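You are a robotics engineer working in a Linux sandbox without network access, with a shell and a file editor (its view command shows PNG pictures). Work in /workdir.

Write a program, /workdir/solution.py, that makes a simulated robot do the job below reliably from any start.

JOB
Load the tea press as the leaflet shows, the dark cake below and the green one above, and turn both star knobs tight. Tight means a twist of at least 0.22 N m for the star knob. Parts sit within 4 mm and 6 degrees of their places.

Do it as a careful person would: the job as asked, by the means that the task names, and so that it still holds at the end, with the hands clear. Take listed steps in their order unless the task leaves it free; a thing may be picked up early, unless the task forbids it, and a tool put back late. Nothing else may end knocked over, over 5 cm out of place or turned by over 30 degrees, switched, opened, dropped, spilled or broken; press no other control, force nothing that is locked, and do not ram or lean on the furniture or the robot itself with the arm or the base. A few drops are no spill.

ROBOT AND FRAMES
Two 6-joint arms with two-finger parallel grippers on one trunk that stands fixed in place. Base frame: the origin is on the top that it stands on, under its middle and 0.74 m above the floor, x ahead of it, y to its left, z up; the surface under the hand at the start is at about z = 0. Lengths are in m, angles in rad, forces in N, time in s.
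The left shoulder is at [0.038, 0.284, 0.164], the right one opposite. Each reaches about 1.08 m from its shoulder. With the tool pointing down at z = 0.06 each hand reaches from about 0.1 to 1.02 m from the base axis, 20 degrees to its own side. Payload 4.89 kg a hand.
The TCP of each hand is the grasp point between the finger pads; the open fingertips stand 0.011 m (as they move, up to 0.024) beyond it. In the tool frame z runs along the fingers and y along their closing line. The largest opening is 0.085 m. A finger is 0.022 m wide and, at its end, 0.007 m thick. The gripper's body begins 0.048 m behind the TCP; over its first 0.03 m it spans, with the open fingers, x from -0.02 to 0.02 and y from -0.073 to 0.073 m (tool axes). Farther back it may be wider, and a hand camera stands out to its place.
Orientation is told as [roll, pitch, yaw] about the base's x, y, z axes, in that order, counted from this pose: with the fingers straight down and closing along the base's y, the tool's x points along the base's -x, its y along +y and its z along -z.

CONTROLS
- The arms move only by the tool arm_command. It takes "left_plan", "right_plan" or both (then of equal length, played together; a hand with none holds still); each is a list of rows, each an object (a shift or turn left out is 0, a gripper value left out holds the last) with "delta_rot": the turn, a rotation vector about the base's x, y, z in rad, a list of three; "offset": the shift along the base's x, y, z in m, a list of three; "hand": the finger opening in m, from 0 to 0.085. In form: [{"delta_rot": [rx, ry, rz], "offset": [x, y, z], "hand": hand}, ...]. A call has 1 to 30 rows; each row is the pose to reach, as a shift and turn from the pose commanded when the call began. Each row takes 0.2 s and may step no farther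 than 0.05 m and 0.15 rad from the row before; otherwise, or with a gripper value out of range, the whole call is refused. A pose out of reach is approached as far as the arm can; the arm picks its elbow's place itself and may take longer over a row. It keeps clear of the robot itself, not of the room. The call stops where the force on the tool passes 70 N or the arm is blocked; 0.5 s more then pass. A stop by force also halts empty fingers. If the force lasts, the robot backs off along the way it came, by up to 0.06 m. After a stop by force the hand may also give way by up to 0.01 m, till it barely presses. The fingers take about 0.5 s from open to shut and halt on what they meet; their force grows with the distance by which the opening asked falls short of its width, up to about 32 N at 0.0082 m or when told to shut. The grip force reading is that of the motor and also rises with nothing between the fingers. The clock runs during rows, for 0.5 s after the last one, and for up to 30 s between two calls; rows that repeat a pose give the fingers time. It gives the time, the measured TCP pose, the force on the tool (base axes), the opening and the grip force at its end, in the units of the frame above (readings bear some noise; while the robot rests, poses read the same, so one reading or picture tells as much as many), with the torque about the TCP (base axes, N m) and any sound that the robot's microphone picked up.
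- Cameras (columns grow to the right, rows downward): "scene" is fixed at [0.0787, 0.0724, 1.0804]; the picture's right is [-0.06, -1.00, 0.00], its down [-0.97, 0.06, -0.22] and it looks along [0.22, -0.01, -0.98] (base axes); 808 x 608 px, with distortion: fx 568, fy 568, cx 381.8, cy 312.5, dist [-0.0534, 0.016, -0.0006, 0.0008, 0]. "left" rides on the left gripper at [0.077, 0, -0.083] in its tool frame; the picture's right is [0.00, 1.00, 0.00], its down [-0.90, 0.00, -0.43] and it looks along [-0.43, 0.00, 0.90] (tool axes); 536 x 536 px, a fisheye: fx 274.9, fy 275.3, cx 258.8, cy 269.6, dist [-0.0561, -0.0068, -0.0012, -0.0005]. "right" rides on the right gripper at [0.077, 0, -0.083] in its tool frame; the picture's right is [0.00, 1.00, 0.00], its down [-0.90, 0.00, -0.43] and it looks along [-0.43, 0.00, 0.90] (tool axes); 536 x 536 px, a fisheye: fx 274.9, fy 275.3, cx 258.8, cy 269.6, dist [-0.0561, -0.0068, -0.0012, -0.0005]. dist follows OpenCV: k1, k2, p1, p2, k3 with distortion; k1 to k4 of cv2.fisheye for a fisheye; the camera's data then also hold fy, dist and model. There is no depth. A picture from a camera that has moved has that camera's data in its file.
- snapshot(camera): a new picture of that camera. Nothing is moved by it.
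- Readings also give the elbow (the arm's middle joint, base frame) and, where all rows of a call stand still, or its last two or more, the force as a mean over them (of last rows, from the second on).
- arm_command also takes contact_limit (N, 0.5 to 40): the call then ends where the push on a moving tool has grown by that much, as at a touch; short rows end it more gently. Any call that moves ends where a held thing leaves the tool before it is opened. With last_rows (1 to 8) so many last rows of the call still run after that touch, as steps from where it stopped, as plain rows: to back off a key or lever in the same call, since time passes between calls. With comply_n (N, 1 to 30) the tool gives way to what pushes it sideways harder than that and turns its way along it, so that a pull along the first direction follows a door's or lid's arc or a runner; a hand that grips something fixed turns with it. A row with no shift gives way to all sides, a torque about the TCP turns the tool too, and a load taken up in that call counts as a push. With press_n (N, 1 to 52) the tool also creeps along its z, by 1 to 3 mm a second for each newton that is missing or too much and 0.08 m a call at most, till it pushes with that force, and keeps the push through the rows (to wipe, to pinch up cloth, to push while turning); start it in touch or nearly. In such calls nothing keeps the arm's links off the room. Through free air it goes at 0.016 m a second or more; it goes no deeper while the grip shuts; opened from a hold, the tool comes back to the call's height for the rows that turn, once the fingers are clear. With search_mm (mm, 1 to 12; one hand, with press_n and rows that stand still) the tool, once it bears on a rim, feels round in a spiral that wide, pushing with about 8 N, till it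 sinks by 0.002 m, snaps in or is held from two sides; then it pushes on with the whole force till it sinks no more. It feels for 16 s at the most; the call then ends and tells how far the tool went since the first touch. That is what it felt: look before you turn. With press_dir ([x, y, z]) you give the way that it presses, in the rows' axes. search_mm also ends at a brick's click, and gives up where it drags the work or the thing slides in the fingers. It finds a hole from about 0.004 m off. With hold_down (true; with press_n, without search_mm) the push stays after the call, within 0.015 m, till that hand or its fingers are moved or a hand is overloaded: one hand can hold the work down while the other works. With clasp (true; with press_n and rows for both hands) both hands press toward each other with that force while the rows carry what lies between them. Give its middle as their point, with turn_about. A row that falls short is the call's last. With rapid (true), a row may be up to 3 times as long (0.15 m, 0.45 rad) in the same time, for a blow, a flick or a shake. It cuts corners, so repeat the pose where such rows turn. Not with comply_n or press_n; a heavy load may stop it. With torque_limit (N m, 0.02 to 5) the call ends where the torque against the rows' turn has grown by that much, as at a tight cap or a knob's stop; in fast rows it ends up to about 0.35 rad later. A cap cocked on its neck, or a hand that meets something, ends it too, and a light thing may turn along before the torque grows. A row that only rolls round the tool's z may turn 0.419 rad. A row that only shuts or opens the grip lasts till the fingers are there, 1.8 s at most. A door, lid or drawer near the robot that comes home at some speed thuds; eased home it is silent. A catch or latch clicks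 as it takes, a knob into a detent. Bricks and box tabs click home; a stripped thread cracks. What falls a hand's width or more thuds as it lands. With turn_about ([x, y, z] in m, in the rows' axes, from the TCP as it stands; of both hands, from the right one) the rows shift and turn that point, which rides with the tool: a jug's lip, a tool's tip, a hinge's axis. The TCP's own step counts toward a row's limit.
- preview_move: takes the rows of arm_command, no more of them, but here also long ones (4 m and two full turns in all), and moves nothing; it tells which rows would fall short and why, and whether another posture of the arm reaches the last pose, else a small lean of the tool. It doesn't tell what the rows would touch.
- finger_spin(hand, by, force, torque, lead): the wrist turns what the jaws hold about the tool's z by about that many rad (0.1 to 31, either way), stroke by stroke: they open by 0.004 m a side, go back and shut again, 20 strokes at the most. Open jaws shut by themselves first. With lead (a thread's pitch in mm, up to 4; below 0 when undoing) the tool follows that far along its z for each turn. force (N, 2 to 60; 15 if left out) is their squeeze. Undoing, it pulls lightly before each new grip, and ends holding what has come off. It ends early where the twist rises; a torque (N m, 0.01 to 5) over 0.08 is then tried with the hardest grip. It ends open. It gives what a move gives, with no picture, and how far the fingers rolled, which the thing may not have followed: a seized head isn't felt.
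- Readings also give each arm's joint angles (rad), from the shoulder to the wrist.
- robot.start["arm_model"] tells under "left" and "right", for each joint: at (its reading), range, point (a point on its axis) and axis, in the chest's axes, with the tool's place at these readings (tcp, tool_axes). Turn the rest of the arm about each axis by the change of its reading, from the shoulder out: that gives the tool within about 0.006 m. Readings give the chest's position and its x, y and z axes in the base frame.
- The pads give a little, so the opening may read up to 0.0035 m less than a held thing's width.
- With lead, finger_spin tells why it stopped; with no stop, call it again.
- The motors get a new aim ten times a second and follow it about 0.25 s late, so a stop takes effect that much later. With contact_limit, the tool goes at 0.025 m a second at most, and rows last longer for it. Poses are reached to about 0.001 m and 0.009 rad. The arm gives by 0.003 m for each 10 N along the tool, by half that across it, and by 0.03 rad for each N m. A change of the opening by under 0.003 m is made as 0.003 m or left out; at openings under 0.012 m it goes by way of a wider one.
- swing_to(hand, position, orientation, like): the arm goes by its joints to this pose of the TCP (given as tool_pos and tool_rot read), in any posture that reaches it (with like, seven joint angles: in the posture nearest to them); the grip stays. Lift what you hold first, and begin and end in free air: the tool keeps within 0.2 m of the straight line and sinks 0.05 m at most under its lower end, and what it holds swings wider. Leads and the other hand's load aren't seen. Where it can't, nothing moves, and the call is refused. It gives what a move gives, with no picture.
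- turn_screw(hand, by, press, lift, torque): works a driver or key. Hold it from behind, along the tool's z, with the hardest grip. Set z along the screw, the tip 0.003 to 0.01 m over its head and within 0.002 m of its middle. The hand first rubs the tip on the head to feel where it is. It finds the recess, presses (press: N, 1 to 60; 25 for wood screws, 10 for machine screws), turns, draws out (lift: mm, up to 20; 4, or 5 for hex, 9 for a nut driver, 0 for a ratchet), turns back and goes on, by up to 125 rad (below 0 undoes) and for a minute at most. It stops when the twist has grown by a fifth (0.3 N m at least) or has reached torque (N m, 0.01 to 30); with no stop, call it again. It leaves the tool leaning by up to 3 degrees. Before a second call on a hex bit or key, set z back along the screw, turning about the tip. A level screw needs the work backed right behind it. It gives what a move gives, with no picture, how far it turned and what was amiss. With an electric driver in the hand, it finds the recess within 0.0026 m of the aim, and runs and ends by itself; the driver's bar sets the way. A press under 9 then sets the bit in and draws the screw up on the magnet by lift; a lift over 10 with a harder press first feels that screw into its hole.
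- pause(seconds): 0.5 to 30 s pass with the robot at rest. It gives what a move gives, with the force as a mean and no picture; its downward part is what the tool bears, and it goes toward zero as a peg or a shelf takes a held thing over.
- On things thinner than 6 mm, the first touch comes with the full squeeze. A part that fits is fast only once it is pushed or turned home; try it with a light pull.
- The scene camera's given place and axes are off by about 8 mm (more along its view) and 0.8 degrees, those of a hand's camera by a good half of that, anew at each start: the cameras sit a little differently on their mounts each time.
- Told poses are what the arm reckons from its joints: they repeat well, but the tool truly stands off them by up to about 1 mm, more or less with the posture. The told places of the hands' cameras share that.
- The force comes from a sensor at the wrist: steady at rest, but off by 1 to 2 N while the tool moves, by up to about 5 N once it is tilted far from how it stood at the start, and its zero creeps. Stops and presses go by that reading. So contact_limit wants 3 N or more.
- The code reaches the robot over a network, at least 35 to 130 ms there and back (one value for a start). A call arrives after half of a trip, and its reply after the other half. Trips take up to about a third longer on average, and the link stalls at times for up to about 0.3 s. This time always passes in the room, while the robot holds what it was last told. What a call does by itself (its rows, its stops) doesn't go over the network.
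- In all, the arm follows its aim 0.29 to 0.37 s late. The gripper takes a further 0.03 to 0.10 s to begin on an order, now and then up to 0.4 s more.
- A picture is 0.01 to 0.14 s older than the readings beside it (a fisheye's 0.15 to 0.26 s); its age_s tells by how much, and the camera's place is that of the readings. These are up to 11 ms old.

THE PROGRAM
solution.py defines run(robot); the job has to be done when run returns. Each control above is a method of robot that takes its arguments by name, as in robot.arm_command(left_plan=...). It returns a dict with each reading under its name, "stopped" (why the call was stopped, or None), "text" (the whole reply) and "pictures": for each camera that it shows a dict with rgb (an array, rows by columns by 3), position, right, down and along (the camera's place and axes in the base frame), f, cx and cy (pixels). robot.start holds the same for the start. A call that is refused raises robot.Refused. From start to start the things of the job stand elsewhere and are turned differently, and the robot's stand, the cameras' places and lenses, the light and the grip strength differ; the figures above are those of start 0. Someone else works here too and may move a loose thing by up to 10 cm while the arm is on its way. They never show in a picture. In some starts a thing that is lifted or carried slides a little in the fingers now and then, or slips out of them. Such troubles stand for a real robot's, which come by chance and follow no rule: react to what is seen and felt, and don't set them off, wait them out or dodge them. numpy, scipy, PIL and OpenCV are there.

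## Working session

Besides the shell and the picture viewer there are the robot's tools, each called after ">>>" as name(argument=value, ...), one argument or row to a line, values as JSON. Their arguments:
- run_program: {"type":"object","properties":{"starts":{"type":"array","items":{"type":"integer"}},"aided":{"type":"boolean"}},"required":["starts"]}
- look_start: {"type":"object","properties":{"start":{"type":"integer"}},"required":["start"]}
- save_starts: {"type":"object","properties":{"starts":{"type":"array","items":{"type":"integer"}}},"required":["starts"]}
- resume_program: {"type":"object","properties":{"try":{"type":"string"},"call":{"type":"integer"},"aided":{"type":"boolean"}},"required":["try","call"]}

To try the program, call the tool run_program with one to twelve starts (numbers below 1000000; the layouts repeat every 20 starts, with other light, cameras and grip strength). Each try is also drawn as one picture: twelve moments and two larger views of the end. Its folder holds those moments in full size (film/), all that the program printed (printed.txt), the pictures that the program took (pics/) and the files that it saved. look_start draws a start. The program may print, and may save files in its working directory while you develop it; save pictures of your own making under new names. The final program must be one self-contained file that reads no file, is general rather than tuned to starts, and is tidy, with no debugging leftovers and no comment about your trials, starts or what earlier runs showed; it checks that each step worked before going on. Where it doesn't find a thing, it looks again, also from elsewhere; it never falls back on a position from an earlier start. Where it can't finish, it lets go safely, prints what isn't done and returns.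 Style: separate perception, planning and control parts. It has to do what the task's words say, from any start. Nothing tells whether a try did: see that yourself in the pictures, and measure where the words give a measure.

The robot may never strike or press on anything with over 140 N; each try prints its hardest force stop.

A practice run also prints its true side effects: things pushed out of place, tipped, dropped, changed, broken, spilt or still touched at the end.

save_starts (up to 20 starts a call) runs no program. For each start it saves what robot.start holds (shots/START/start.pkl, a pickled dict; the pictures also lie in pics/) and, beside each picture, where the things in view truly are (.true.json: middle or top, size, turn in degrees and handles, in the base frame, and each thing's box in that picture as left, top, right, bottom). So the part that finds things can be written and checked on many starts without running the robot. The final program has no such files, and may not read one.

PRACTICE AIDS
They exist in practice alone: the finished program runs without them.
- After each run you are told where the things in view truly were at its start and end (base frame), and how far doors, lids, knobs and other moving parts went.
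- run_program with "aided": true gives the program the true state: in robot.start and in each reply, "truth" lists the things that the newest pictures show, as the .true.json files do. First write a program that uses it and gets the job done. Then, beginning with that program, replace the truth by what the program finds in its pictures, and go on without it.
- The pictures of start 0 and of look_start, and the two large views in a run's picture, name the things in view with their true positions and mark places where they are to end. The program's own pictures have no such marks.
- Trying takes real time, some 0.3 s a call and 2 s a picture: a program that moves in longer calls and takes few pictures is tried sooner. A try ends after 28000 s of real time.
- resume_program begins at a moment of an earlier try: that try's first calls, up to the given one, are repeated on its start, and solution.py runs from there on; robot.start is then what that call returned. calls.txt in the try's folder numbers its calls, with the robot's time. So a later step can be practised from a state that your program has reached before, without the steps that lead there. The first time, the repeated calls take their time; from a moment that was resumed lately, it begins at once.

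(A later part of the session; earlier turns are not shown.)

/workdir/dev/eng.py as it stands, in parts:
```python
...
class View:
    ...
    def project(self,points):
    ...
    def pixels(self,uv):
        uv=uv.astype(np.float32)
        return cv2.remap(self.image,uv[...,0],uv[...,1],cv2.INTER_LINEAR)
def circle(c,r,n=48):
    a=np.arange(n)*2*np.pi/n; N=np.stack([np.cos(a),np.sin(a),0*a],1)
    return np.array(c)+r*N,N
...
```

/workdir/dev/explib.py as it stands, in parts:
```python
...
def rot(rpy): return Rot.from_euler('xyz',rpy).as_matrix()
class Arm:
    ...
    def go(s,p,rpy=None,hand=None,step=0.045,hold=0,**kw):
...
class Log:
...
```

```bash
cd /workdir; cat runs/017_start19/log.txt | cut -c1-220
```

```text
grip 1.381 0.0395 -0.05 [([0.365, -0.049, 0.131], -90.0, 1), ([0.365, -0.115, 0.153], -26.0, 0), ([0.365, 0.015, 0.151], 139.0, 0)] 
k1 tighten 1.326 0.0395 0.05 [([0.365, -0.049, 0.131], -90.0, 1), ([0.365, -0.115, 0.153], -29.0, 0), ([0.365, 0.015, 0.151], 140.0, 0)] 
k1 tighten 1.267 0.0395 0.08 [([0.365, -0.049, 0.131], -90.0, 1), ([0.365, -0.115, 0.153], -32.0, 0), ([0.365, 0.015, 0.151], 140.0, 0)] 
k1 tighten 1.206 0.0395 0.04 [([0.365, -0.049, 0.131], -90.0, 1), ([0.365, -0.115, 0.153], -35.0, 0), ([0.365, 0.015, 0.151], 140.0, 0)] 
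grip 1.135 0.0395 0.1 [([0.365, -0.049, 0.131], -90.0, 1), ([0.365, -0.115, 0.153], -32.0, 0), ([0.365, 0.015, 0.151], 142.0, 0)] 
k2 loosen 1.199 0.0395 -0.23 [([0.365, -0.049, 0.131], -90.0, 1), ([0.365, -0.115, 0.153], -31.0, 0), ([0.365, 0.015, 0.151], 143.0, 0)] 
k2 loosen 1.277 0.0401 -0.24 [([0.365, -0.049, 0.131], -90.0, 1), ([0.365, -0.115, 0.153], -32.0, 0), ([0.365, 0.015, 0.151], 146.0, 0)] 
k2 loosen 1.358 0.0401 -0.31 [([0.365, -0.049, 0.131], -90.0, 1), ([0.365, -0.115, 0.153], -32.0, 0), ([0.365, 0.015, 0.151], 149.0, 0)] 
k2 loosen 1.443 0.0405 -0.14 [([0.365, -0.049, 0.131], -90.0, 1), ([0.365, -0.115, 0.153], -32.0, 0), ([0.365, 0.015, 0.151], 151.0, 0)] 
k2 loosen 1.52 0.0409 -0.19 [([0.365, -0.049, 0.131], -90.0, 1), ([0.365, -0.115, 0.153], -32.0, 0), ([0.365, 0.015, 0.151], 153.0, 0)] 
k2 loosen 1.6 0.0409 -0.17 [([0.365, -0.049, 0.131], -90.0, 1), ([0.365, -0.115, 0.153], -33.0, 0), ([0.365, 0.015, 0.151], 154.0, 0)] 
k2 loosen 1.684 0.0409 -0.15 [([0.365, -0.049, 0.131], -90.0, 1), ([0.365, -0.115, 0.153], -32.0, 0), ([0.365, 0.015, 0.151], 155.0, 0)] 
k2 loosen 1.763 0.0409 -0.07 [([0.365, -0.049, 0.131], -90.0, 1), ([0.365, -0.115, 0.153], -32.0, 0), ([0.365, 0.015, 0.151], 156.0, 0)] 
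k2 loosen 1.847 0.0405 0.08 [([0.365, -0.049, 0.131], -90.0, 1), ([0.365, -0.115, 0.153], -32.0, 0), ([0.365, 0.015, 0.151], 156.0, 0)] 
k2 loosen 1.93 0.0395 -0.02 [([0.365, -0.049, 0.131], -90.0, 1), ([0.365, -0.115, 0.153], -31.0, 0), ([0.365, 0.015, 0.151], 156.0, 0)] 
k2 loosen 2.318 0.0401 -0.18 [([0.365, -0.049, 0.131], -90.0, 1), ([0.365, -0.115, 0.153], -32.0, 0), ([0.365, 0.015, 0.151], 175.0, 0)] 
k2 loosen 2.726 0.0401 -0.17 [([0.365, -0.049, 0.131], -90.0, 1), ([0.365, -0.115, 0.153], -33.0, 0), ([0.365, 0.015, 0.151], -162.0, 0)] 
k2 loosen 3.131 0.0401 -0.08 [([0.365, -0.049, 0.131], -90.0, 1), ([0.365, -0.115, 0.153], -33.0, 0), ([0.365, 0.015, 0.151], -138.0, 0)] 
k2 loosen -2.758 0.0401 -0.06 [([0.365, -0.049, 0.131], -90.0, 1), ([0.365, -0.115, 0.153], -33.0, 0), ([0.365, 0.015, 0.152], -116.0, 0)] 
grip 1.262 0.0395 -0.02 [([0.365, -0.049, 0.131], -90.0, 1), ([0.365, -0.115, 0.153], -33.0, 0), ([0.365, 0.015, 0.152], -116.0, 0)] 
k1 tighten 1.163 0.0395 0.04 [([0.365, -0.049, 0.131], -90.0, 1), ([0.365, -0.115, 0.153], -38.0, 0), ([0.365, 0.015, 0.152], -116.0, 0)] 
k1 tighten 1.061 0.0395 0.02 [([0.365, -0.049, 0.131], -90.0, 1), ([0.365, -0.115, 0.153], -44.0, 0), ([0.365, 0.015, 0.152], -116.0, 0)] 
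k1 tighten 0.96 0.0395 0.02 [([0.365, -0.049, 0.131], -90.0, 0), ([0.365, -0.115, 0.153], -50.0, 0), ([0.365, 0.015, 0.152], -116.0, 0)] 
k1 tighten 0.862 0.0395 0.02 [([0.365, -0.049, 0.131], -90.0, 0), ([0.365, -0.115, 0.153], -56.0, 0), ([0.365, 0.015, 0.152], -116.0, 0)] 
k1 tighten 0.763 0.0395 0.02 [([0.365, -0.049, 0.131], -90.0, 0), ([0.365, -0.115, 0.153], -61.0, 0), ([0.365, 0.015, 0.152], -116.0, 0)] 
k1 tighten 0.665 0.0395 0.02 [([0.365, -0.049, 0.131], -90.0, 0), ([0.365, -0.115, 0.153], -67.0, 0), ([0.365, 0.015, 0.152], -116.0, 0)] 
k1 tighten 0.564 0.0395 0.03 [([0.365, -0.049, 0.131], -90.0, 0), ([0.365, -0.115, 0.153], -73.0, 0), ([0.365, 0.015, 0.152], -116.0, 0)] 
k1 tighten 0.464 0.0395 0.03 [([0.365, -0.049, 0.131], -90.0, 0), ([0.365, -0.115, 0.153], -79.0, 0), ([0.365, 0.015, 0.152], -116.0, 0)] 
k1 tighten 0.363 0.0395 0.02 [([0.365, -0.049, 0.131], -90.0, 0), ([0.365, -0.115, 0.153], -84.0, 0), ([0.365, 0.015, 0.152], -116.0, 0)] 
k1 tighten 0.264 0.0395 0.03 [([0.365, -0.049, 0.131], -90.0, 0), ([0.365, -0.115, 0.153], -90.0, 0), ([0.365, 0.015, 0.152], -116.0, 0)] 
```

```bash
cd /workdir; tail -2 runs/017_start19/calls.txt; cat dev/explib.py > solution.py; cat >> solution.py <<'EOF'
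def run(robot):
    log=Log()
    o=robot.pause(seconds=0.5); robot.start=o
    A=Arm(robot,'right')
    def kn(o): return [(u['centre'],u['yaw'],u['tilt']) for u in o['truth'] if u['name'] in('star knob','yoke bar') and u['centre'][2]>0.1]
    def grip(w): return robot.arm_command(right_plan=[dict(hand=w)])
    def sync(o): A.p=np.array(o['right_tool_pos']); A.R=rot(o['right_tool_rot'])
    def twist(by,step,lead=0.0015,hand=None,hold=0,**kw):
        n=int(np.ceil(abs(by)/step))
        rows=[dict(delta_rot=[0,0,by*(k+1)/n],offset=[0,0,lead*by*(k+1)/n/2/np.pi]) for k in range(n)]
        if hand is not None: rows[0]['hand']=hand
        rows+=[dict(rows[-1]) for _ in range(hold)]
        return robot.arm_command(right_plan=rows,**kw)
    def show(t,o): log(t,o['clock'],o['right_tool_rot'][2],o['right_opening'],o['right_wrist_torque'][2],[(c[2],y,t) for c,y,t in kn(o)],(o['stopped'] or '')[:18])
    def at(r,z,y0=60):
        o=robot.pause(seconds=0.5); sync(o)
        y=[u for u in kn(o) if u[0][2]>0.14 and abs(u[0][1]-r[1])<0.01][0][1]
        yaw=np.radians((y+15-y0)%30+y0)
        show('open',A.go(A.p,hand=0.055,hold=1));show('up',A.go([*A.p[:2],0.215])); show('over',A.go([*r,0.215],[0,0,yaw])); show('down',A.go([*r,z],hold=1)); show('grip',grip(0))
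    def touch(r):
        A.go([*A.p[:2],0.215]); A.go([r[0]+0.011,r[1],0.215],[0,0,1.57],hand=0.0); A.go([r[0]+0.011,r[1],0.195]); o=A.go(A.p-[0,0,0.02],step=0.003,contact_limit=4); z=[o['right_tool_pos'][2],o['right_force'][2]]
        for f in (5,10):
            o=robot.arm_command(right_plan=[{}]*6,press_n=f); z+=[o['right_tool_pos'][2],o['right_force'][2]]
        log('touch',z); sync(o); A.go([*A.p[:2],0.215])
    r1,r2=[0.3653,-0.115],[0.3653,0.0146]
    touch(r1); touch(r2)
    at(r2,0.175,0); show('k2 loosen',twist(1.57,0.3))
    at(r1,0.176,100); show('k1 down',twist(-2.62,0.3))
    sync(grip(0.055)); touch(r1); touch(r2)
    for k in range(3):
        for r in (r2,r1):
            at(r,0.175,100)
            for i in range(3): o=twist(-0.2,0.1); show('tighten',o)
    sync(o)
    A.go(A.p,hand=0.055,hold=1);A.go([*A.p[:2],0.23])
    for k in range(2): show('wait',robot.pause(seconds=5))
EOF
```

```text
355 618.8 s arm_command
356 620.0 s arm_command
```

>>> resume_program(
  try="runs/017_start19",
  call=356,
  aided=true,
)

```text
start 19: the program ran to its end; ended at 773 s after 102 calls; force stops 0; side effects: none; picture: runs/018_start19/film.png
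truly, at the start (base frame, m): mould ring middle [0.296, 0.09, 0.015], turned 32.0 degrees; dark tea cake middle [0.232, 0.305, 0.009], turned 130.0 degrees; plunger middle [0.407, 0.147, 0.012], turned 68.0 degrees; mould ring middle [0.471, -0.242, 0.015], turned -111.0 degrees; green tea cake middle [0.273, -0.266, 0.009], turned 110.0 degrees; plunger middle [0.468, -0.036, 0.012], turned 93.0 degrees; pressure cap middle [0.43, 0.252, 0.011], turned -122.0 degrees; yoke bar middle [0.21, -0.028, 0.009], turned -92.0 degrees; star knob middle [0.49, -0.362, 0.012], turned 102.0 degrees; star knob middle [0.391, -0.361, 0.012], turned 116.0 degrees; leaflet middle [0.678, 0.033, 0.133], turned -81.0 degrees
truly, at the end (base frame, m): mould ring middle [0.365, -0.05, 0.031], turned 76.0 degrees; plunger middle [0.366, -0.051, 0.053], turned 113.0 degrees; mould ring middle [0.367, -0.05, 0.072], turned -56.0 degrees; plunger middle [0.366, -0.049, 0.094], turned 141.0 degrees; pressure cap middle [0.366, -0.049, 0.111], turned -77.0 degrees; yoke bar middle [0.365, -0.049, 0.131], turned -90.0 degrees; star knob middle [0.365, -0.115, 0.152], turned 99.0 degrees; star knob middle [0.365, 0.015, 0.152], turned -111.0 degrees; leaflet middle [0.678, 0.033, 0.133], turned -81.0 degrees
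STOP stopped in row 5 (right hand): the force on the tool changed by as much as was asked; the commanded pose now lies on the row's line, as far along as the tool got
STOP stopped in row 4 (right hand): the force on the tool changed by as much as was asked; the commanded pose now lies on the row's line, as far along as the tool got
STOP stopped in row 5 (right hand): the force on the tool changed by as much as was asked; the commanded pose now lies on the row's line, as far along as the tool got
STOP stopped in row 3 (right hand): the force on the tool changed by as much as was asked; the commanded pose now lies on the row's line, as far along as the tool got
```

```bash
cd /workdir; cat runs/018_start19/log.txt | cut -c1-220
```

```text
touch [0.1886, 0.6, 0.1886, 5.2, 0.1886, 10.2]
touch [0.1876, 1.5, 0.1876, 5.6, 0.1876, 10.3]
open 644.5 1.574 0.0557 -0.01 [(0.131, -90.0, 0), (0.153, -90.0, 0), (0.152, -116.0, 0)] 
up 645.5 1.574 0.0557 -0.02 [(0.131, -90.0, 0), (0.153, -90.0, 0), (0.152, -116.0, 0)] 
over 648.0 0.327 0.0557 -0.02 [(0.131, -90.0, 0), (0.153, -90.0, 0), (0.152, -116.0, 0)] 
down 649.2 0.328 0.0557 -0.01 [(0.131, -90.0, 0), (0.153, -90.0, 0), (0.152, -116.0, 0)] 
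grip 651.1 0.328 0.0395 -0.04 [(0.131, -90.0, 0), (0.153, -90.0, 0), (0.152, -116.0, 0)] 
k2 loosen 653.1 1.897 0.0395 -0.06 [(0.131, -90.0, 0), (0.153, -90.0, 0), (0.152, -26.0, 0)] 
open 656.0 1.899 0.0547 -0.03 [(0.131, -90.0, 0), (0.153, -90.0, 0), (0.152, -26.0, 0)] 
up 656.9 1.899 0.0547 -0.03 [(0.131, -90.0, 0), (0.153, -90.0, 0), (0.152, -26.0, 0)] 
over 658.3 1.829 0.0547 -0.02 [(0.131, -90.0, 0), (0.153, -90.0, 0), (0.152, -26.0, 0)] 
down 659.5 1.829 0.0547 -0.02 [(0.131, -90.0, 0), (0.153, -90.0, 0), (0.152, -26.0, 0)] 
grip 660.6 1.831 0.0395 -0.03 [(0.131, -90.0, 0), (0.153, -90.0, 0), (0.152, -26.0, 0)] 
k1 down 663.2 -0.783 0.0395 0.03 [(0.131, -90.0, 0), (0.152, 120.0, 0), (0.152, -26.0, 0)] 
touch [0.1882, 0.8, 0.1882, 4.9, 0.1881, 10.6]
touch [0.188, 1.1, 0.188, 5.1, 0.188, 9.7]
open 689.7 1.571 0.0553 -0.02 [(0.131, -90.0, 0), (0.152, 120.0, 0), (0.152, -26.0, 0)] 
up 690.7 1.571 0.0553 -0.05 [(0.131, -90.0, 0), (0.152, 120.0, 0), (0.152, -26.0, 0)] 
over 692.1 1.899 0.0553 -0.01 [(0.131, -90.0, 0), (0.152, 120.0, 0), (0.152, -26.0, 0)] 
down 693.3 1.897 0.0553 -0.01 [(0.131, -90.0, 0), (0.152, 120.0, 0), (0.152, -26.0, 0)] 
grip 695.1 1.897 0.0395 -0.03 [(0.131, -90.0, 0), (0.152, 120.0, 0), (0.152, -26.0, 0)] 
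tighten 696.3 1.705 0.0395 0.02 [(0.131, -90.0, 0), (0.152, 120.0, 0), (0.152, -37.0, 0)] 
tighten 697.5 1.505 0.0395 0.03 [(0.131, -90.0, 0), (0.152, 120.0, 0), (0.152, -49.0, 0)] 
tighten 698.6 1.302 0.0395 0.06 [(0.131, -90.0, 0), (0.152, 120.0, 0), (0.152, -60.0, 0)] 
open 701.5 1.3 0.0547 -0.01 [(0.131, -90.0, 0), (0.152, 120.0, 0), (0.152, -60.0, 0)] 
up 702.5 1.3 0.0547 -0.04 [(0.131, -90.0, 0), (0.152, 120.0, 0), (0.152, -60.0, 0)] 
over 704.1 1.826 0.0547 -0.01 [(0.131, -90.0, 0), (0.152, 120.0, 0), (0.152, -60.0, 0)] 
down 705.3 1.825 0.0547 0.0 [(0.131, -90.0, 0), (0.152, 120.0, 0), (0.152, -60.0, 0)] 
grip 707.1 1.831 0.0395 -0.03 [(0.131, -90.0, 0), (0.152, 120.0, 0), (0.152, -60.0, 0)] 
tighten 708.3 1.634 0.0395 0.04 [(0.131, -90.0, 0), (0.152, 109.0, 0), (0.152, -60.0, 0)] 
tighten 709.5 1.445 0.0395 0.48 [(0.131, -90.0, 0), (0.152, 99.0, 0), (0.152, -60.0, 0)] 
tighten 710.6 1.246 0.0409 0.43 [(0.131, -90.0, 0), (0.152, 99.0, 0), (0.152, -60.0, 0)] 
open 713.5 1.241 0.0557 -0.01 [(0.131, -90.0, 0), (0.152, 99.0, 0), (0.152, -60.0, 0)] 
up 714.5 1.23 0.0557 -0.02 [(0.131, -90.0, 0), (0.152, 99.0, 0), (0.152, -60.0, 0)] 
over 716.2 1.822 0.0557 -0.02 [(0.131, -90.0, 0), (0.152, 99.0, 0), (0.152, -60.0, 0)] 
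down 717.4 1.822 0.0557 -0.01 [(0.131, -90.0, 0), (0.152, 99.0, 0), (0.152, -60.0, 0)] 
grip 719.3 1.822 0.0395 -0.03 [(0.131, -90.0, 0), (0.152, 99.0, 0), (0.152, -61.0, 0)] 
tighten 720.5 1.63 0.0395 0.22 [(0.131, -91.0, 0), (0.152, 99.0, 0), (0.152, -71.0, 0)] 
tighten 721.6 1.429 0.0395 0.3 [(0.131, -90.0, 0), (0.152, 100.0, 0), (0.152, -82.0, 0)] 
tighten 722.9 1.239 0.0395 0.49 [(0.131, -90.0, 0), (0.152, 100.0, 0), (0.152, -93.0, 0)] 
open 725.8 1.232 0.0547 0.0 [(0.131, -90.0, 0), (0.152, 100.0, 0), (0.152, -93.0, 0)] 
up 726.8 1.224 0.0547 -0.03 [(0.131, -90.0, 0), (0.152, 100.0, 0), (0.152, -93.0, 0)] 
over 728.7 1.997 0.0547 -0.02 [(0.131, -90.0, 0), (0.152, 100.0, 0), (0.152, -93.0, 0)] 
down 729.9 1.997 0.0547 -0.02 [(0.131, -90.0, 0), (0.152, 100.0, 0), (0.152, -93.0, 0)] 
grip 731.3 1.999 0.0395 0.01 [(0.131, -90.0, 0), (0.152, 100.0, 0), (0.152, -93.0, 0)] 
tighten 732.5 1.81 0.0409 0.47 [(0.131, -90.0, 0), (0.152, 99.0, 0), (0.152, -93.0, 0)] 
tighten 733.6 1.606 0.0409 0.24 [(0.131, -90.0, 0), (0.152, 99.0, 0), (0.152, -93.0, 0)] 
tighten 734.8 1.417 0.0401 0.62 [(0.131, -90.0, 0), (0.152, 99.0, 0), (0.152, -93.0, 0)] 
open 738.1 1.412 0.0547 -0.03 [(0.131, -90.0, 0), (0.152, 99.0, 0), (0.152, -93.0, 0)] 
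up 739.1 1.396 0.0547 -0.01 [(0.131, -90.0, 0), (0.152, 99.0, 0), (0.152, -93.0, 0)] 
over 740.5 1.763 0.0547 -0.02 [(0.131, -90.0, 0), (0.152, 99.0, 0), (0.152, -93.0, 0)] 
down 741.6 1.763 0.0547 -0.02 [(0.131, -90.0, 0), (0.152, 99.0, 0), (0.152, -93.0, 0)] 
grip 742.8 1.767 0.0395 0.11 [(0.131, -90.0, 0), (0.152, 99.0, 0), (0.152, -93.0, 0)] 
tighten 744.0 1.584 0.0395 0.61 [(0.131, -90.0, 0), (0.152, 99.0, 0), (0.152, -103.0, 0)] 
tighten 745.2 1.387 0.0405 0.6 [(0.131, -90.0, 0), (0.152, 99.0, 0), (0.152, -111.0, 0)] 
tighten 746.4 1.178 0.0409 0.33 [(0.131, -90.0, 0), (0.152, 99.0, 0), (0.152, -111.0, 0)] 
open 749.2 1.169 0.0547 0.0 [(0.131, -90.0, 0), (0.152, 99.0, 0), (0.152, -111.0, 0)] 
up 750.2 1.161 0.0547 -0.02 [(0.131, -90.0, 0), (0.152, 99.0, 0), (0.152, -111.0, 0)] 
over 752.2 1.979 0.0547 -0.02 [(0.131, -90.0, 0), (0.152, 99.0, 0), (0.152, -111.0, 0)] 
down 753.4 1.978 0.0547 0.0 [(0.131, -90.0, 0), (0.152, 99.0, 0), (0.152, -111.0, 0)] 
grip 755.2 1.986 0.0395 0.0 [(0.131, -90.0, 0), (0.152, 99.0, 0), (0.152, -111.0, 0)] 
tighten 756.5 1.801 0.0409 0.42 [(0.131, -90.0, 0), (0.152, 99.0, 0), (0.152, -111.0, 0)] 
tighten 757.6 1.592 0.0405 0.22 [(0.131, -90.0, 0), (0.152, 99.0, 0), (0.152, -111.0, 0)] 
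tighten 758.8 1.41 0.0401 0.71 [(0.131, -90.0, 0), (0.152, 99.0, 0), (0.152, -111.0, 0)] 
wait 767.4 1.384 0.0547 -0.03 [(0.131, -90.0, 0), (0.152, 99.0, 0), (0.152, -111.0, 0)] 
wait 773.0 1.384 0.0547 -0.03 [(0.131, -90.0, 0), (0.152, 99.0, 0), (0.152, -111.0, 0)] 
```

```bash
cd /workdir; cat > dev/sheet_all.py <<'EOF'
import cv2,numpy as np
ims=[cv2.resize(cv2.imread(f'shots/{s}/pics/000_scene.png'),(400,300),interpolation=cv2.INTER_AREA) for s in range(20)]
for s,i in enumerate(ims): cv2.putText(i,str(s),(5,20),0,0.7,(0,255,255),2)
cv2.imwrite('dev/a.png',np.vstack([np.hstack(ims[r*5:r*5+5]) for r in range(4)]))
EOF
python3 dev/sheet_all.py
```

```text
(no output)
```

View /workdir/dev/a.png

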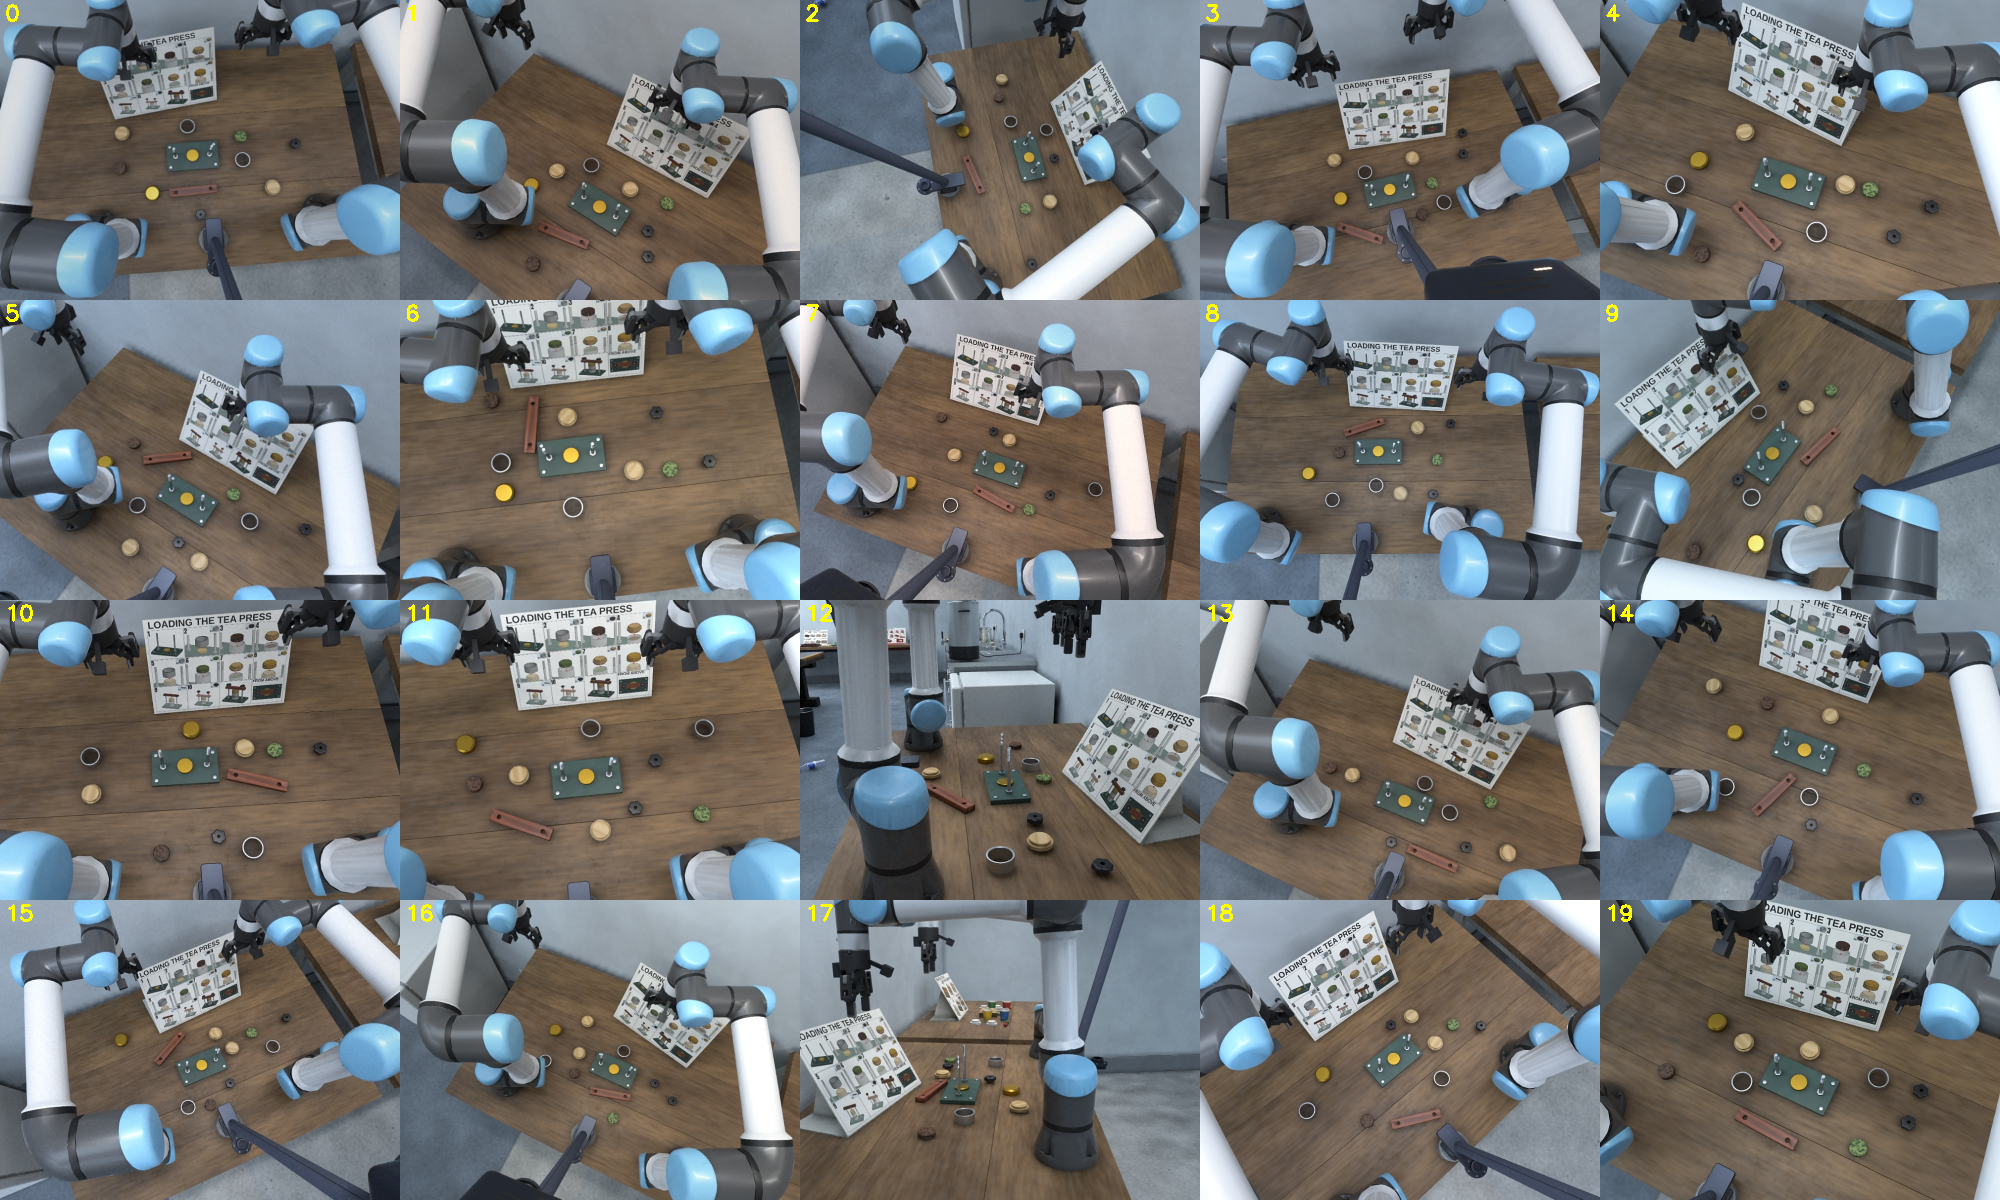

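```bash
cd /workdir; cat > dev/t1.py <<'EOF'
import pickle,cv2,numpy as np
out=pickle.load(open('runs/008_start19/out.pkl','rb'))
d={}
for t,c,o in out: d.setdefault(t,o['pictures'][c]['rgb'][...,::-1])
names=['mould ring','dark tea cake','plunger','green tea cake','pressure cap','yoke bar','knob']
rows=[]
for st in ('pre','carry','near'):
    rows.append(np.hstack([cv2.resize(d[f'{st} {n}'][130:536,120:400],None,fx=1,fy=1) for n in names]))
cv2.imwrite('dev/a.png',np.vstack(rows))
EOF
python3 dev/t1.py
```

```text
(no output)
```

View /workdir/dev/a.png

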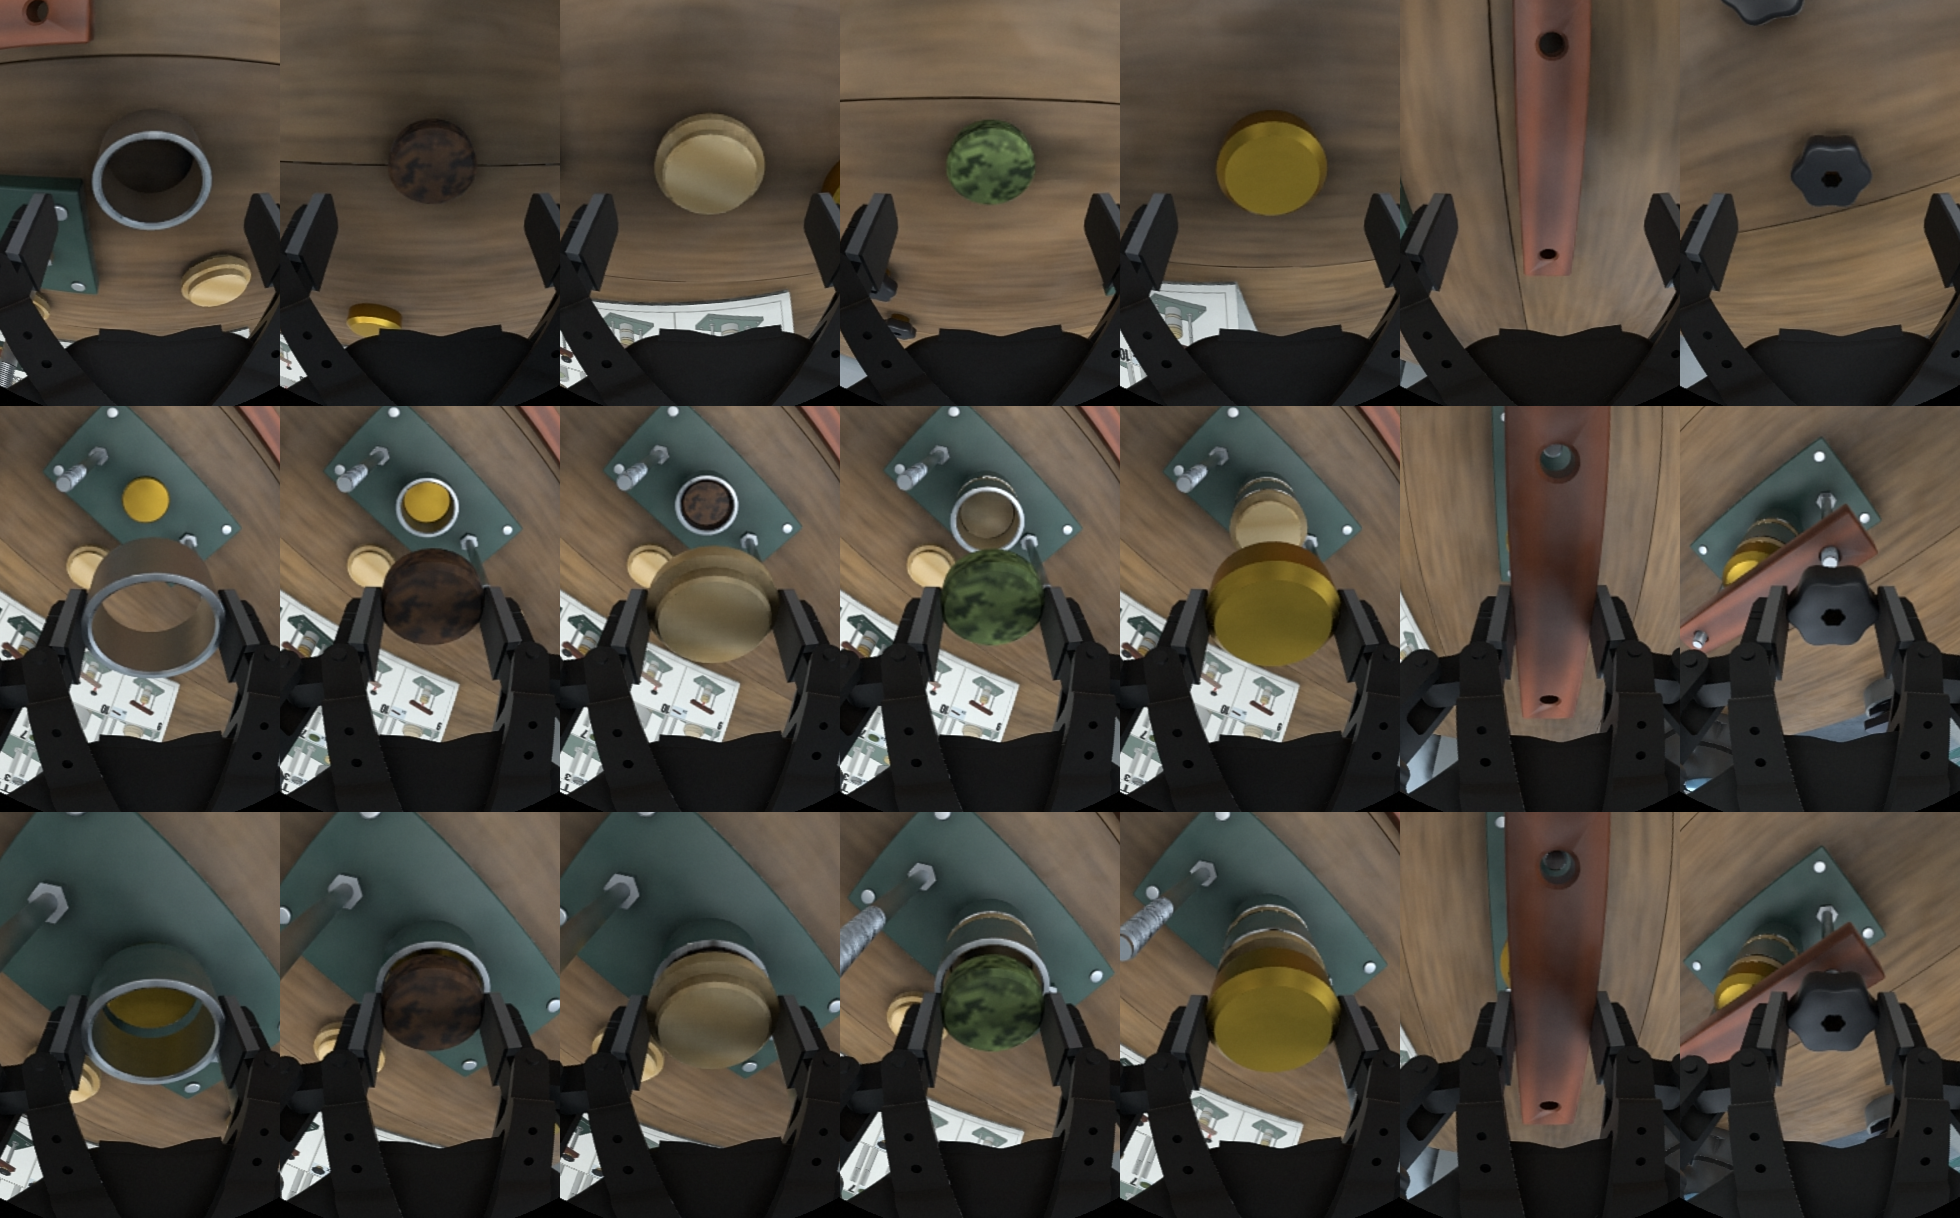

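```bash
cd /workdir; cat > dev/t1.py <<'EOF'
import pickle,cv2,numpy as np,json
exec(open('dev/eng.py').read())
np.set_printoptions(precision=2,suppress=True,linewidth=200)
cal=pickle.load(open('dev/cal.pkl','rb'))
st={}
for s in range(20,30):
    out=pickle.load(open(f'runs/004_start{s}/out.pkl','rb'))
    T=json.load(open(f'shots/{s-20}/pics/000_scene.true.json'))['things']
    for t,c,o in out:
        if c=='scene': continue
        v=View(o['pictures'][c],cal[s,c][3:9])
        g=np.stack(np.meshgrid(np.arange(0.05,0.45,0.01),np.arange(-.4,.4,0.01),[0.]),-1).reshape(-1,1,3)
        uv=v.project(g); ok=((uv[...,0]>60)&(uv[...,0]<476)&(uv[...,1]>30)&(uv[...,1]<330))[:,0]
        tab=np.median(v.pixels(uv[ok])[:,0],0)
        if t=='survey': print(s,c,tab,np.log(tab/tab[1]))
        for th in o['truth']+[dict(name='plate',centre=[*(cal[s,c][:2]+[0.04,0]),0],foot_top_z=[0,0.016]),dict(name='boss',centre=[*(cal[s,c][:2]),0],foot_top_z=[0,0.024])]:
            n=th['name']
            if n=='leaflet': continue
            r={'mould ring':0.027,'yoke bar':0.008,'plate':0.005}.get(n,0.012)
            P=circle([*th['centre'][:2],th['foot_top_z'][1]],r,32)[0]; uv=v.project(P)
            if not(uv[:,0].min()>30 and uv[:,0].max()<506 and uv[:,1].min()>20 and uv[:,1].max()<330): continue
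            col=v.pixels(uv[None])[0]; l=np.log((np.median(col,0)+3)/(tab+3))
            ring=v.pixels(v.project(circle([*th['centre'][:2],0],0.05,32)[0])[None])[0]
            loc=np.log(np.median(col,0).mean()/np.median(ring,0).mean())
            st.setdefault(n,[]).append([l.mean(),loc,l[0]-l[1],l[2]-l[1],np.log(col.mean(1)+3).std()])
for n,a in st.items():
    a=np.array(a); print(n,len(a))
    for q in (2,50,98): print('   ',q,np.percentile(a,q,axis=0))
import glob
for s in range(20):
    d=pickle.load(open(f'shots/{s}/start.pkl','rb')); print(d['left_tool_pos'],d['right_tool_pos'],d['left_tool_rot'][2],end=' | ' if s%2==0 else '\n')
EOF
python3 dev/t1.py
```

```text
20 left [102.55  92.55  79.6 ] [ 0.1   0.   -0.15]
20 right [138.93 110.56  88.85] [ 0.23  0.   -0.22]
21 left [117.8  102.61  87.51] [ 0.14  0.   -0.16]
21 right [113.93  95.62  80.74] [ 0.18  0.   -0.17]
22 left [101.17  88.56  72.52] [ 0.13  0.   -0.2 ]
22 right [121.63 104.98  89.28] [ 0.15  0.   -0.16]
23 left [104.06  91.76  75.72] [ 0.13  0.   -0.19]
23 right [97.85 91.13 79.25] [ 0.07  0.   -0.14]
24 left [96.53 82.37 68.25] [ 0.16  0.   -0.19]
24 right [115.91  93.69  77.2 ] [ 0.21  0.   -0.19]
25 left [100.01  88.11  73.81] [ 0.13  0.   -0.18]
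25 right [110.63  95.67  84.82] [ 0.15  0.   -0.12]
26 left [104.92  89.97  74.  ] [ 0.15  0.   -0.2 ]
26 right [101.03  87.89  72.14] [ 0.14  0.   -0.2 ]
27 left [118.41 103.66  88.58] [ 0.13  0.   -0.16]
27 right [122.07 107.87  92.52] [ 0.12  0.   -0.15]
28 left [107.44  90.77  75.52] [ 0.17  0.   -0.18]
28 right [105.67  93.81  79.35] [ 0.12  0.   -0.17]
29 left [100.04  85.53  71.39] [ 0.16  0.   -0.18]
29 right [120.25 104.62  90.67] [ 0.14  0.   -0.14]
mould ring 127
    2 [ 0.17  0.12 -0.2   0.12  0.03]
    50 [ 0.46  0.5  -0.15  0.18  0.11]
    98 [ 0.87  0.81 -0.09  0.23  0.37]
dark tea cake 60
    2 [-2.83 -0.82 -0.15 -0.    0.06]
    50 [-0.18 -0.19  0.03  0.08  0.09]
    98 [-0.05 -0.1   0.09  0.13  0.88]
plunger 142
    2 [ 0.38  0.52 -0.07 -0.16  0.03]
    50 [ 0.59  0.62 -0.03 -0.09  0.05]
    98 [ 0.74  0.73  0.01 -0.04  0.22]
green tea cake 61
    2 [-0.08 -0.05 -0.32 -0.27  0.12]
    50 [ 0.11  0.06 -0.3  -0.2   0.15]
    98 [ 0.31  0.25 -0.26 -0.13  0.27]
pressure cap 54
    2 [-3.45 -4.86 -0.16 -0.8   0.01]
    50 [ 0.4   0.53 -0.   -0.67  0.04]
    98 [0.78 0.79 0.06 0.18 1.47]
yoke bar 94
    2 [-0.63 -0.61 -0.05 -0.03  0.03]
    50 [0.03 0.02 0.2  0.05 0.05]
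    98 [0.26 0.13 0.31 0.15 0.41]
star knob 107
    2 [-0.66 -0.7  -0.23  0.18  0.03]
    50 [-0.49 -0.5  -0.19  0.23  0.09]
    98 [-0.02 -0.12 -0.13  0.28  0.3 ]
plate 100
    2 [-0.47 -0.23 -0.45  0.13  0.01]
    50 [-0.25 -0.11 -0.41  0.16  0.02]
    98 [ 0.31  0.3  -0.25  0.26  0.19]
boss 100
    2 [-0.19  0.12 -0.01 -0.85  0.03]
    50 [ 0.16  0.48  0.05 -0.8   0.1 ]
    98 [ 0.49  0.74  0.08 -0.68  0.23]
[0.5204, 0.2114, 0.3437] [0.5408, -0.1507, 0.3772] 0.002 | [0.5143, 0.5439, 0.3907] [0.5605, 0.0262, 0.3316] -0.002
[0.4698, 0.3064, 0.4091] [0.4639, -0.1006, 0.4075] 0.0 | [0.4504, 0.1502, 0.4045] [0.5219, -0.2054, 0.4112] 0.0
[0.482, 0.2875, 0.3918] [0.4682, -0.0804, 0.3398] 0.0 | [0.424, 0.5929, 0.403] [0.4749, 0.0035, 0.3883] 0.0
[0.5326, 0.1767, 0.3106] [0.5332, -0.1748, 0.3865] 0.0 | [0.5869, 0.4364, 0.3662] [0.4605, -0.1161, 0.4133] 0.0
[0.5543, 0.0847, 0.3395] [0.4978, -0.3629, 0.3606] 0.0 | [0.4234, 0.4337, 0.3109] [0.5611, -0.0067, 0.3198] -0.003
[0.5193, 0.2121, 0.3307] [0.5104, -0.2333, 0.3987] 0.0 | [0.5412, 0.1477, 0.3655] [0.502, -0.2512, 0.3732] -0.002
[0.5731, 0.3867, 0.3834] [0.4677, -0.0811, 0.3963] 0.0 | [0.5812, 0.4398, 0.3956] [0.4728, -0.0455, 0.3875] 0.0
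[0.4876, 0.4175, 0.3253] [0.5591, -0.0452, 0.3072] 0.0 | [0.5327, 0.1768, 0.3725] [0.506, -0.242, 0.3233] 0.0
[0.5377, 0.4979, 0.3564] [0.4685, -0.078, 0.3769] 0.0 | [0.5898, 0.3006, 0.321] [0.52, -0.2104, 0.3869] 0.0
[0.5159, 0.2208, 0.3963] [0.5154, -0.2219, 0.3851] 0.0 | [0.4616, 0.1102, 0.4014] [0.4978, -0.2587, 0.3519] 0.0
```

```bash
cd /workdir; grep '^cal' -A1 runs/008_start19/log.txt | head -3; cat > dev/t1.py <<'EOF'
import pickle,cv2,numpy as np
out=pickle.load(open('runs/008_start19/out.pkl','rb'))
d={}
for t,c,o in out: d.setdefault(t,o['pictures'][c]['rgb'][...,::-1])
def z(t,y,x,h=70): return cv2.convertScaleAbs(cv2.resize(d[t][y-h:y+h,x-h:x+h],(480,480),interpolation=cv2.INTER_CUBIC),alpha=1.5)
r1=[z('over knob',145,268),z('pre knob',300,270,55),z('near knob',335,272,55),z('pre pressure cap',292,270)]
r2=[z('over yoke bar',145,268,100),z('pre plunger',292,270),z('pre dark tea cake',292,270),z('near yoke bar',170,275)]
cv2.imwrite('dev/a.png',np.vstack([np.hstack(r1),np.hstack(r2)]))
EOF
python3 dev/t1.py
```

```text
cal [ 3.65832659e-01 -5.00139314e-02  1.56721936e+00 -5.39759694e-03
 -1.47729709e-03  3.98309934e-03 -2.39082134e-03 -6.21445038e-03
```

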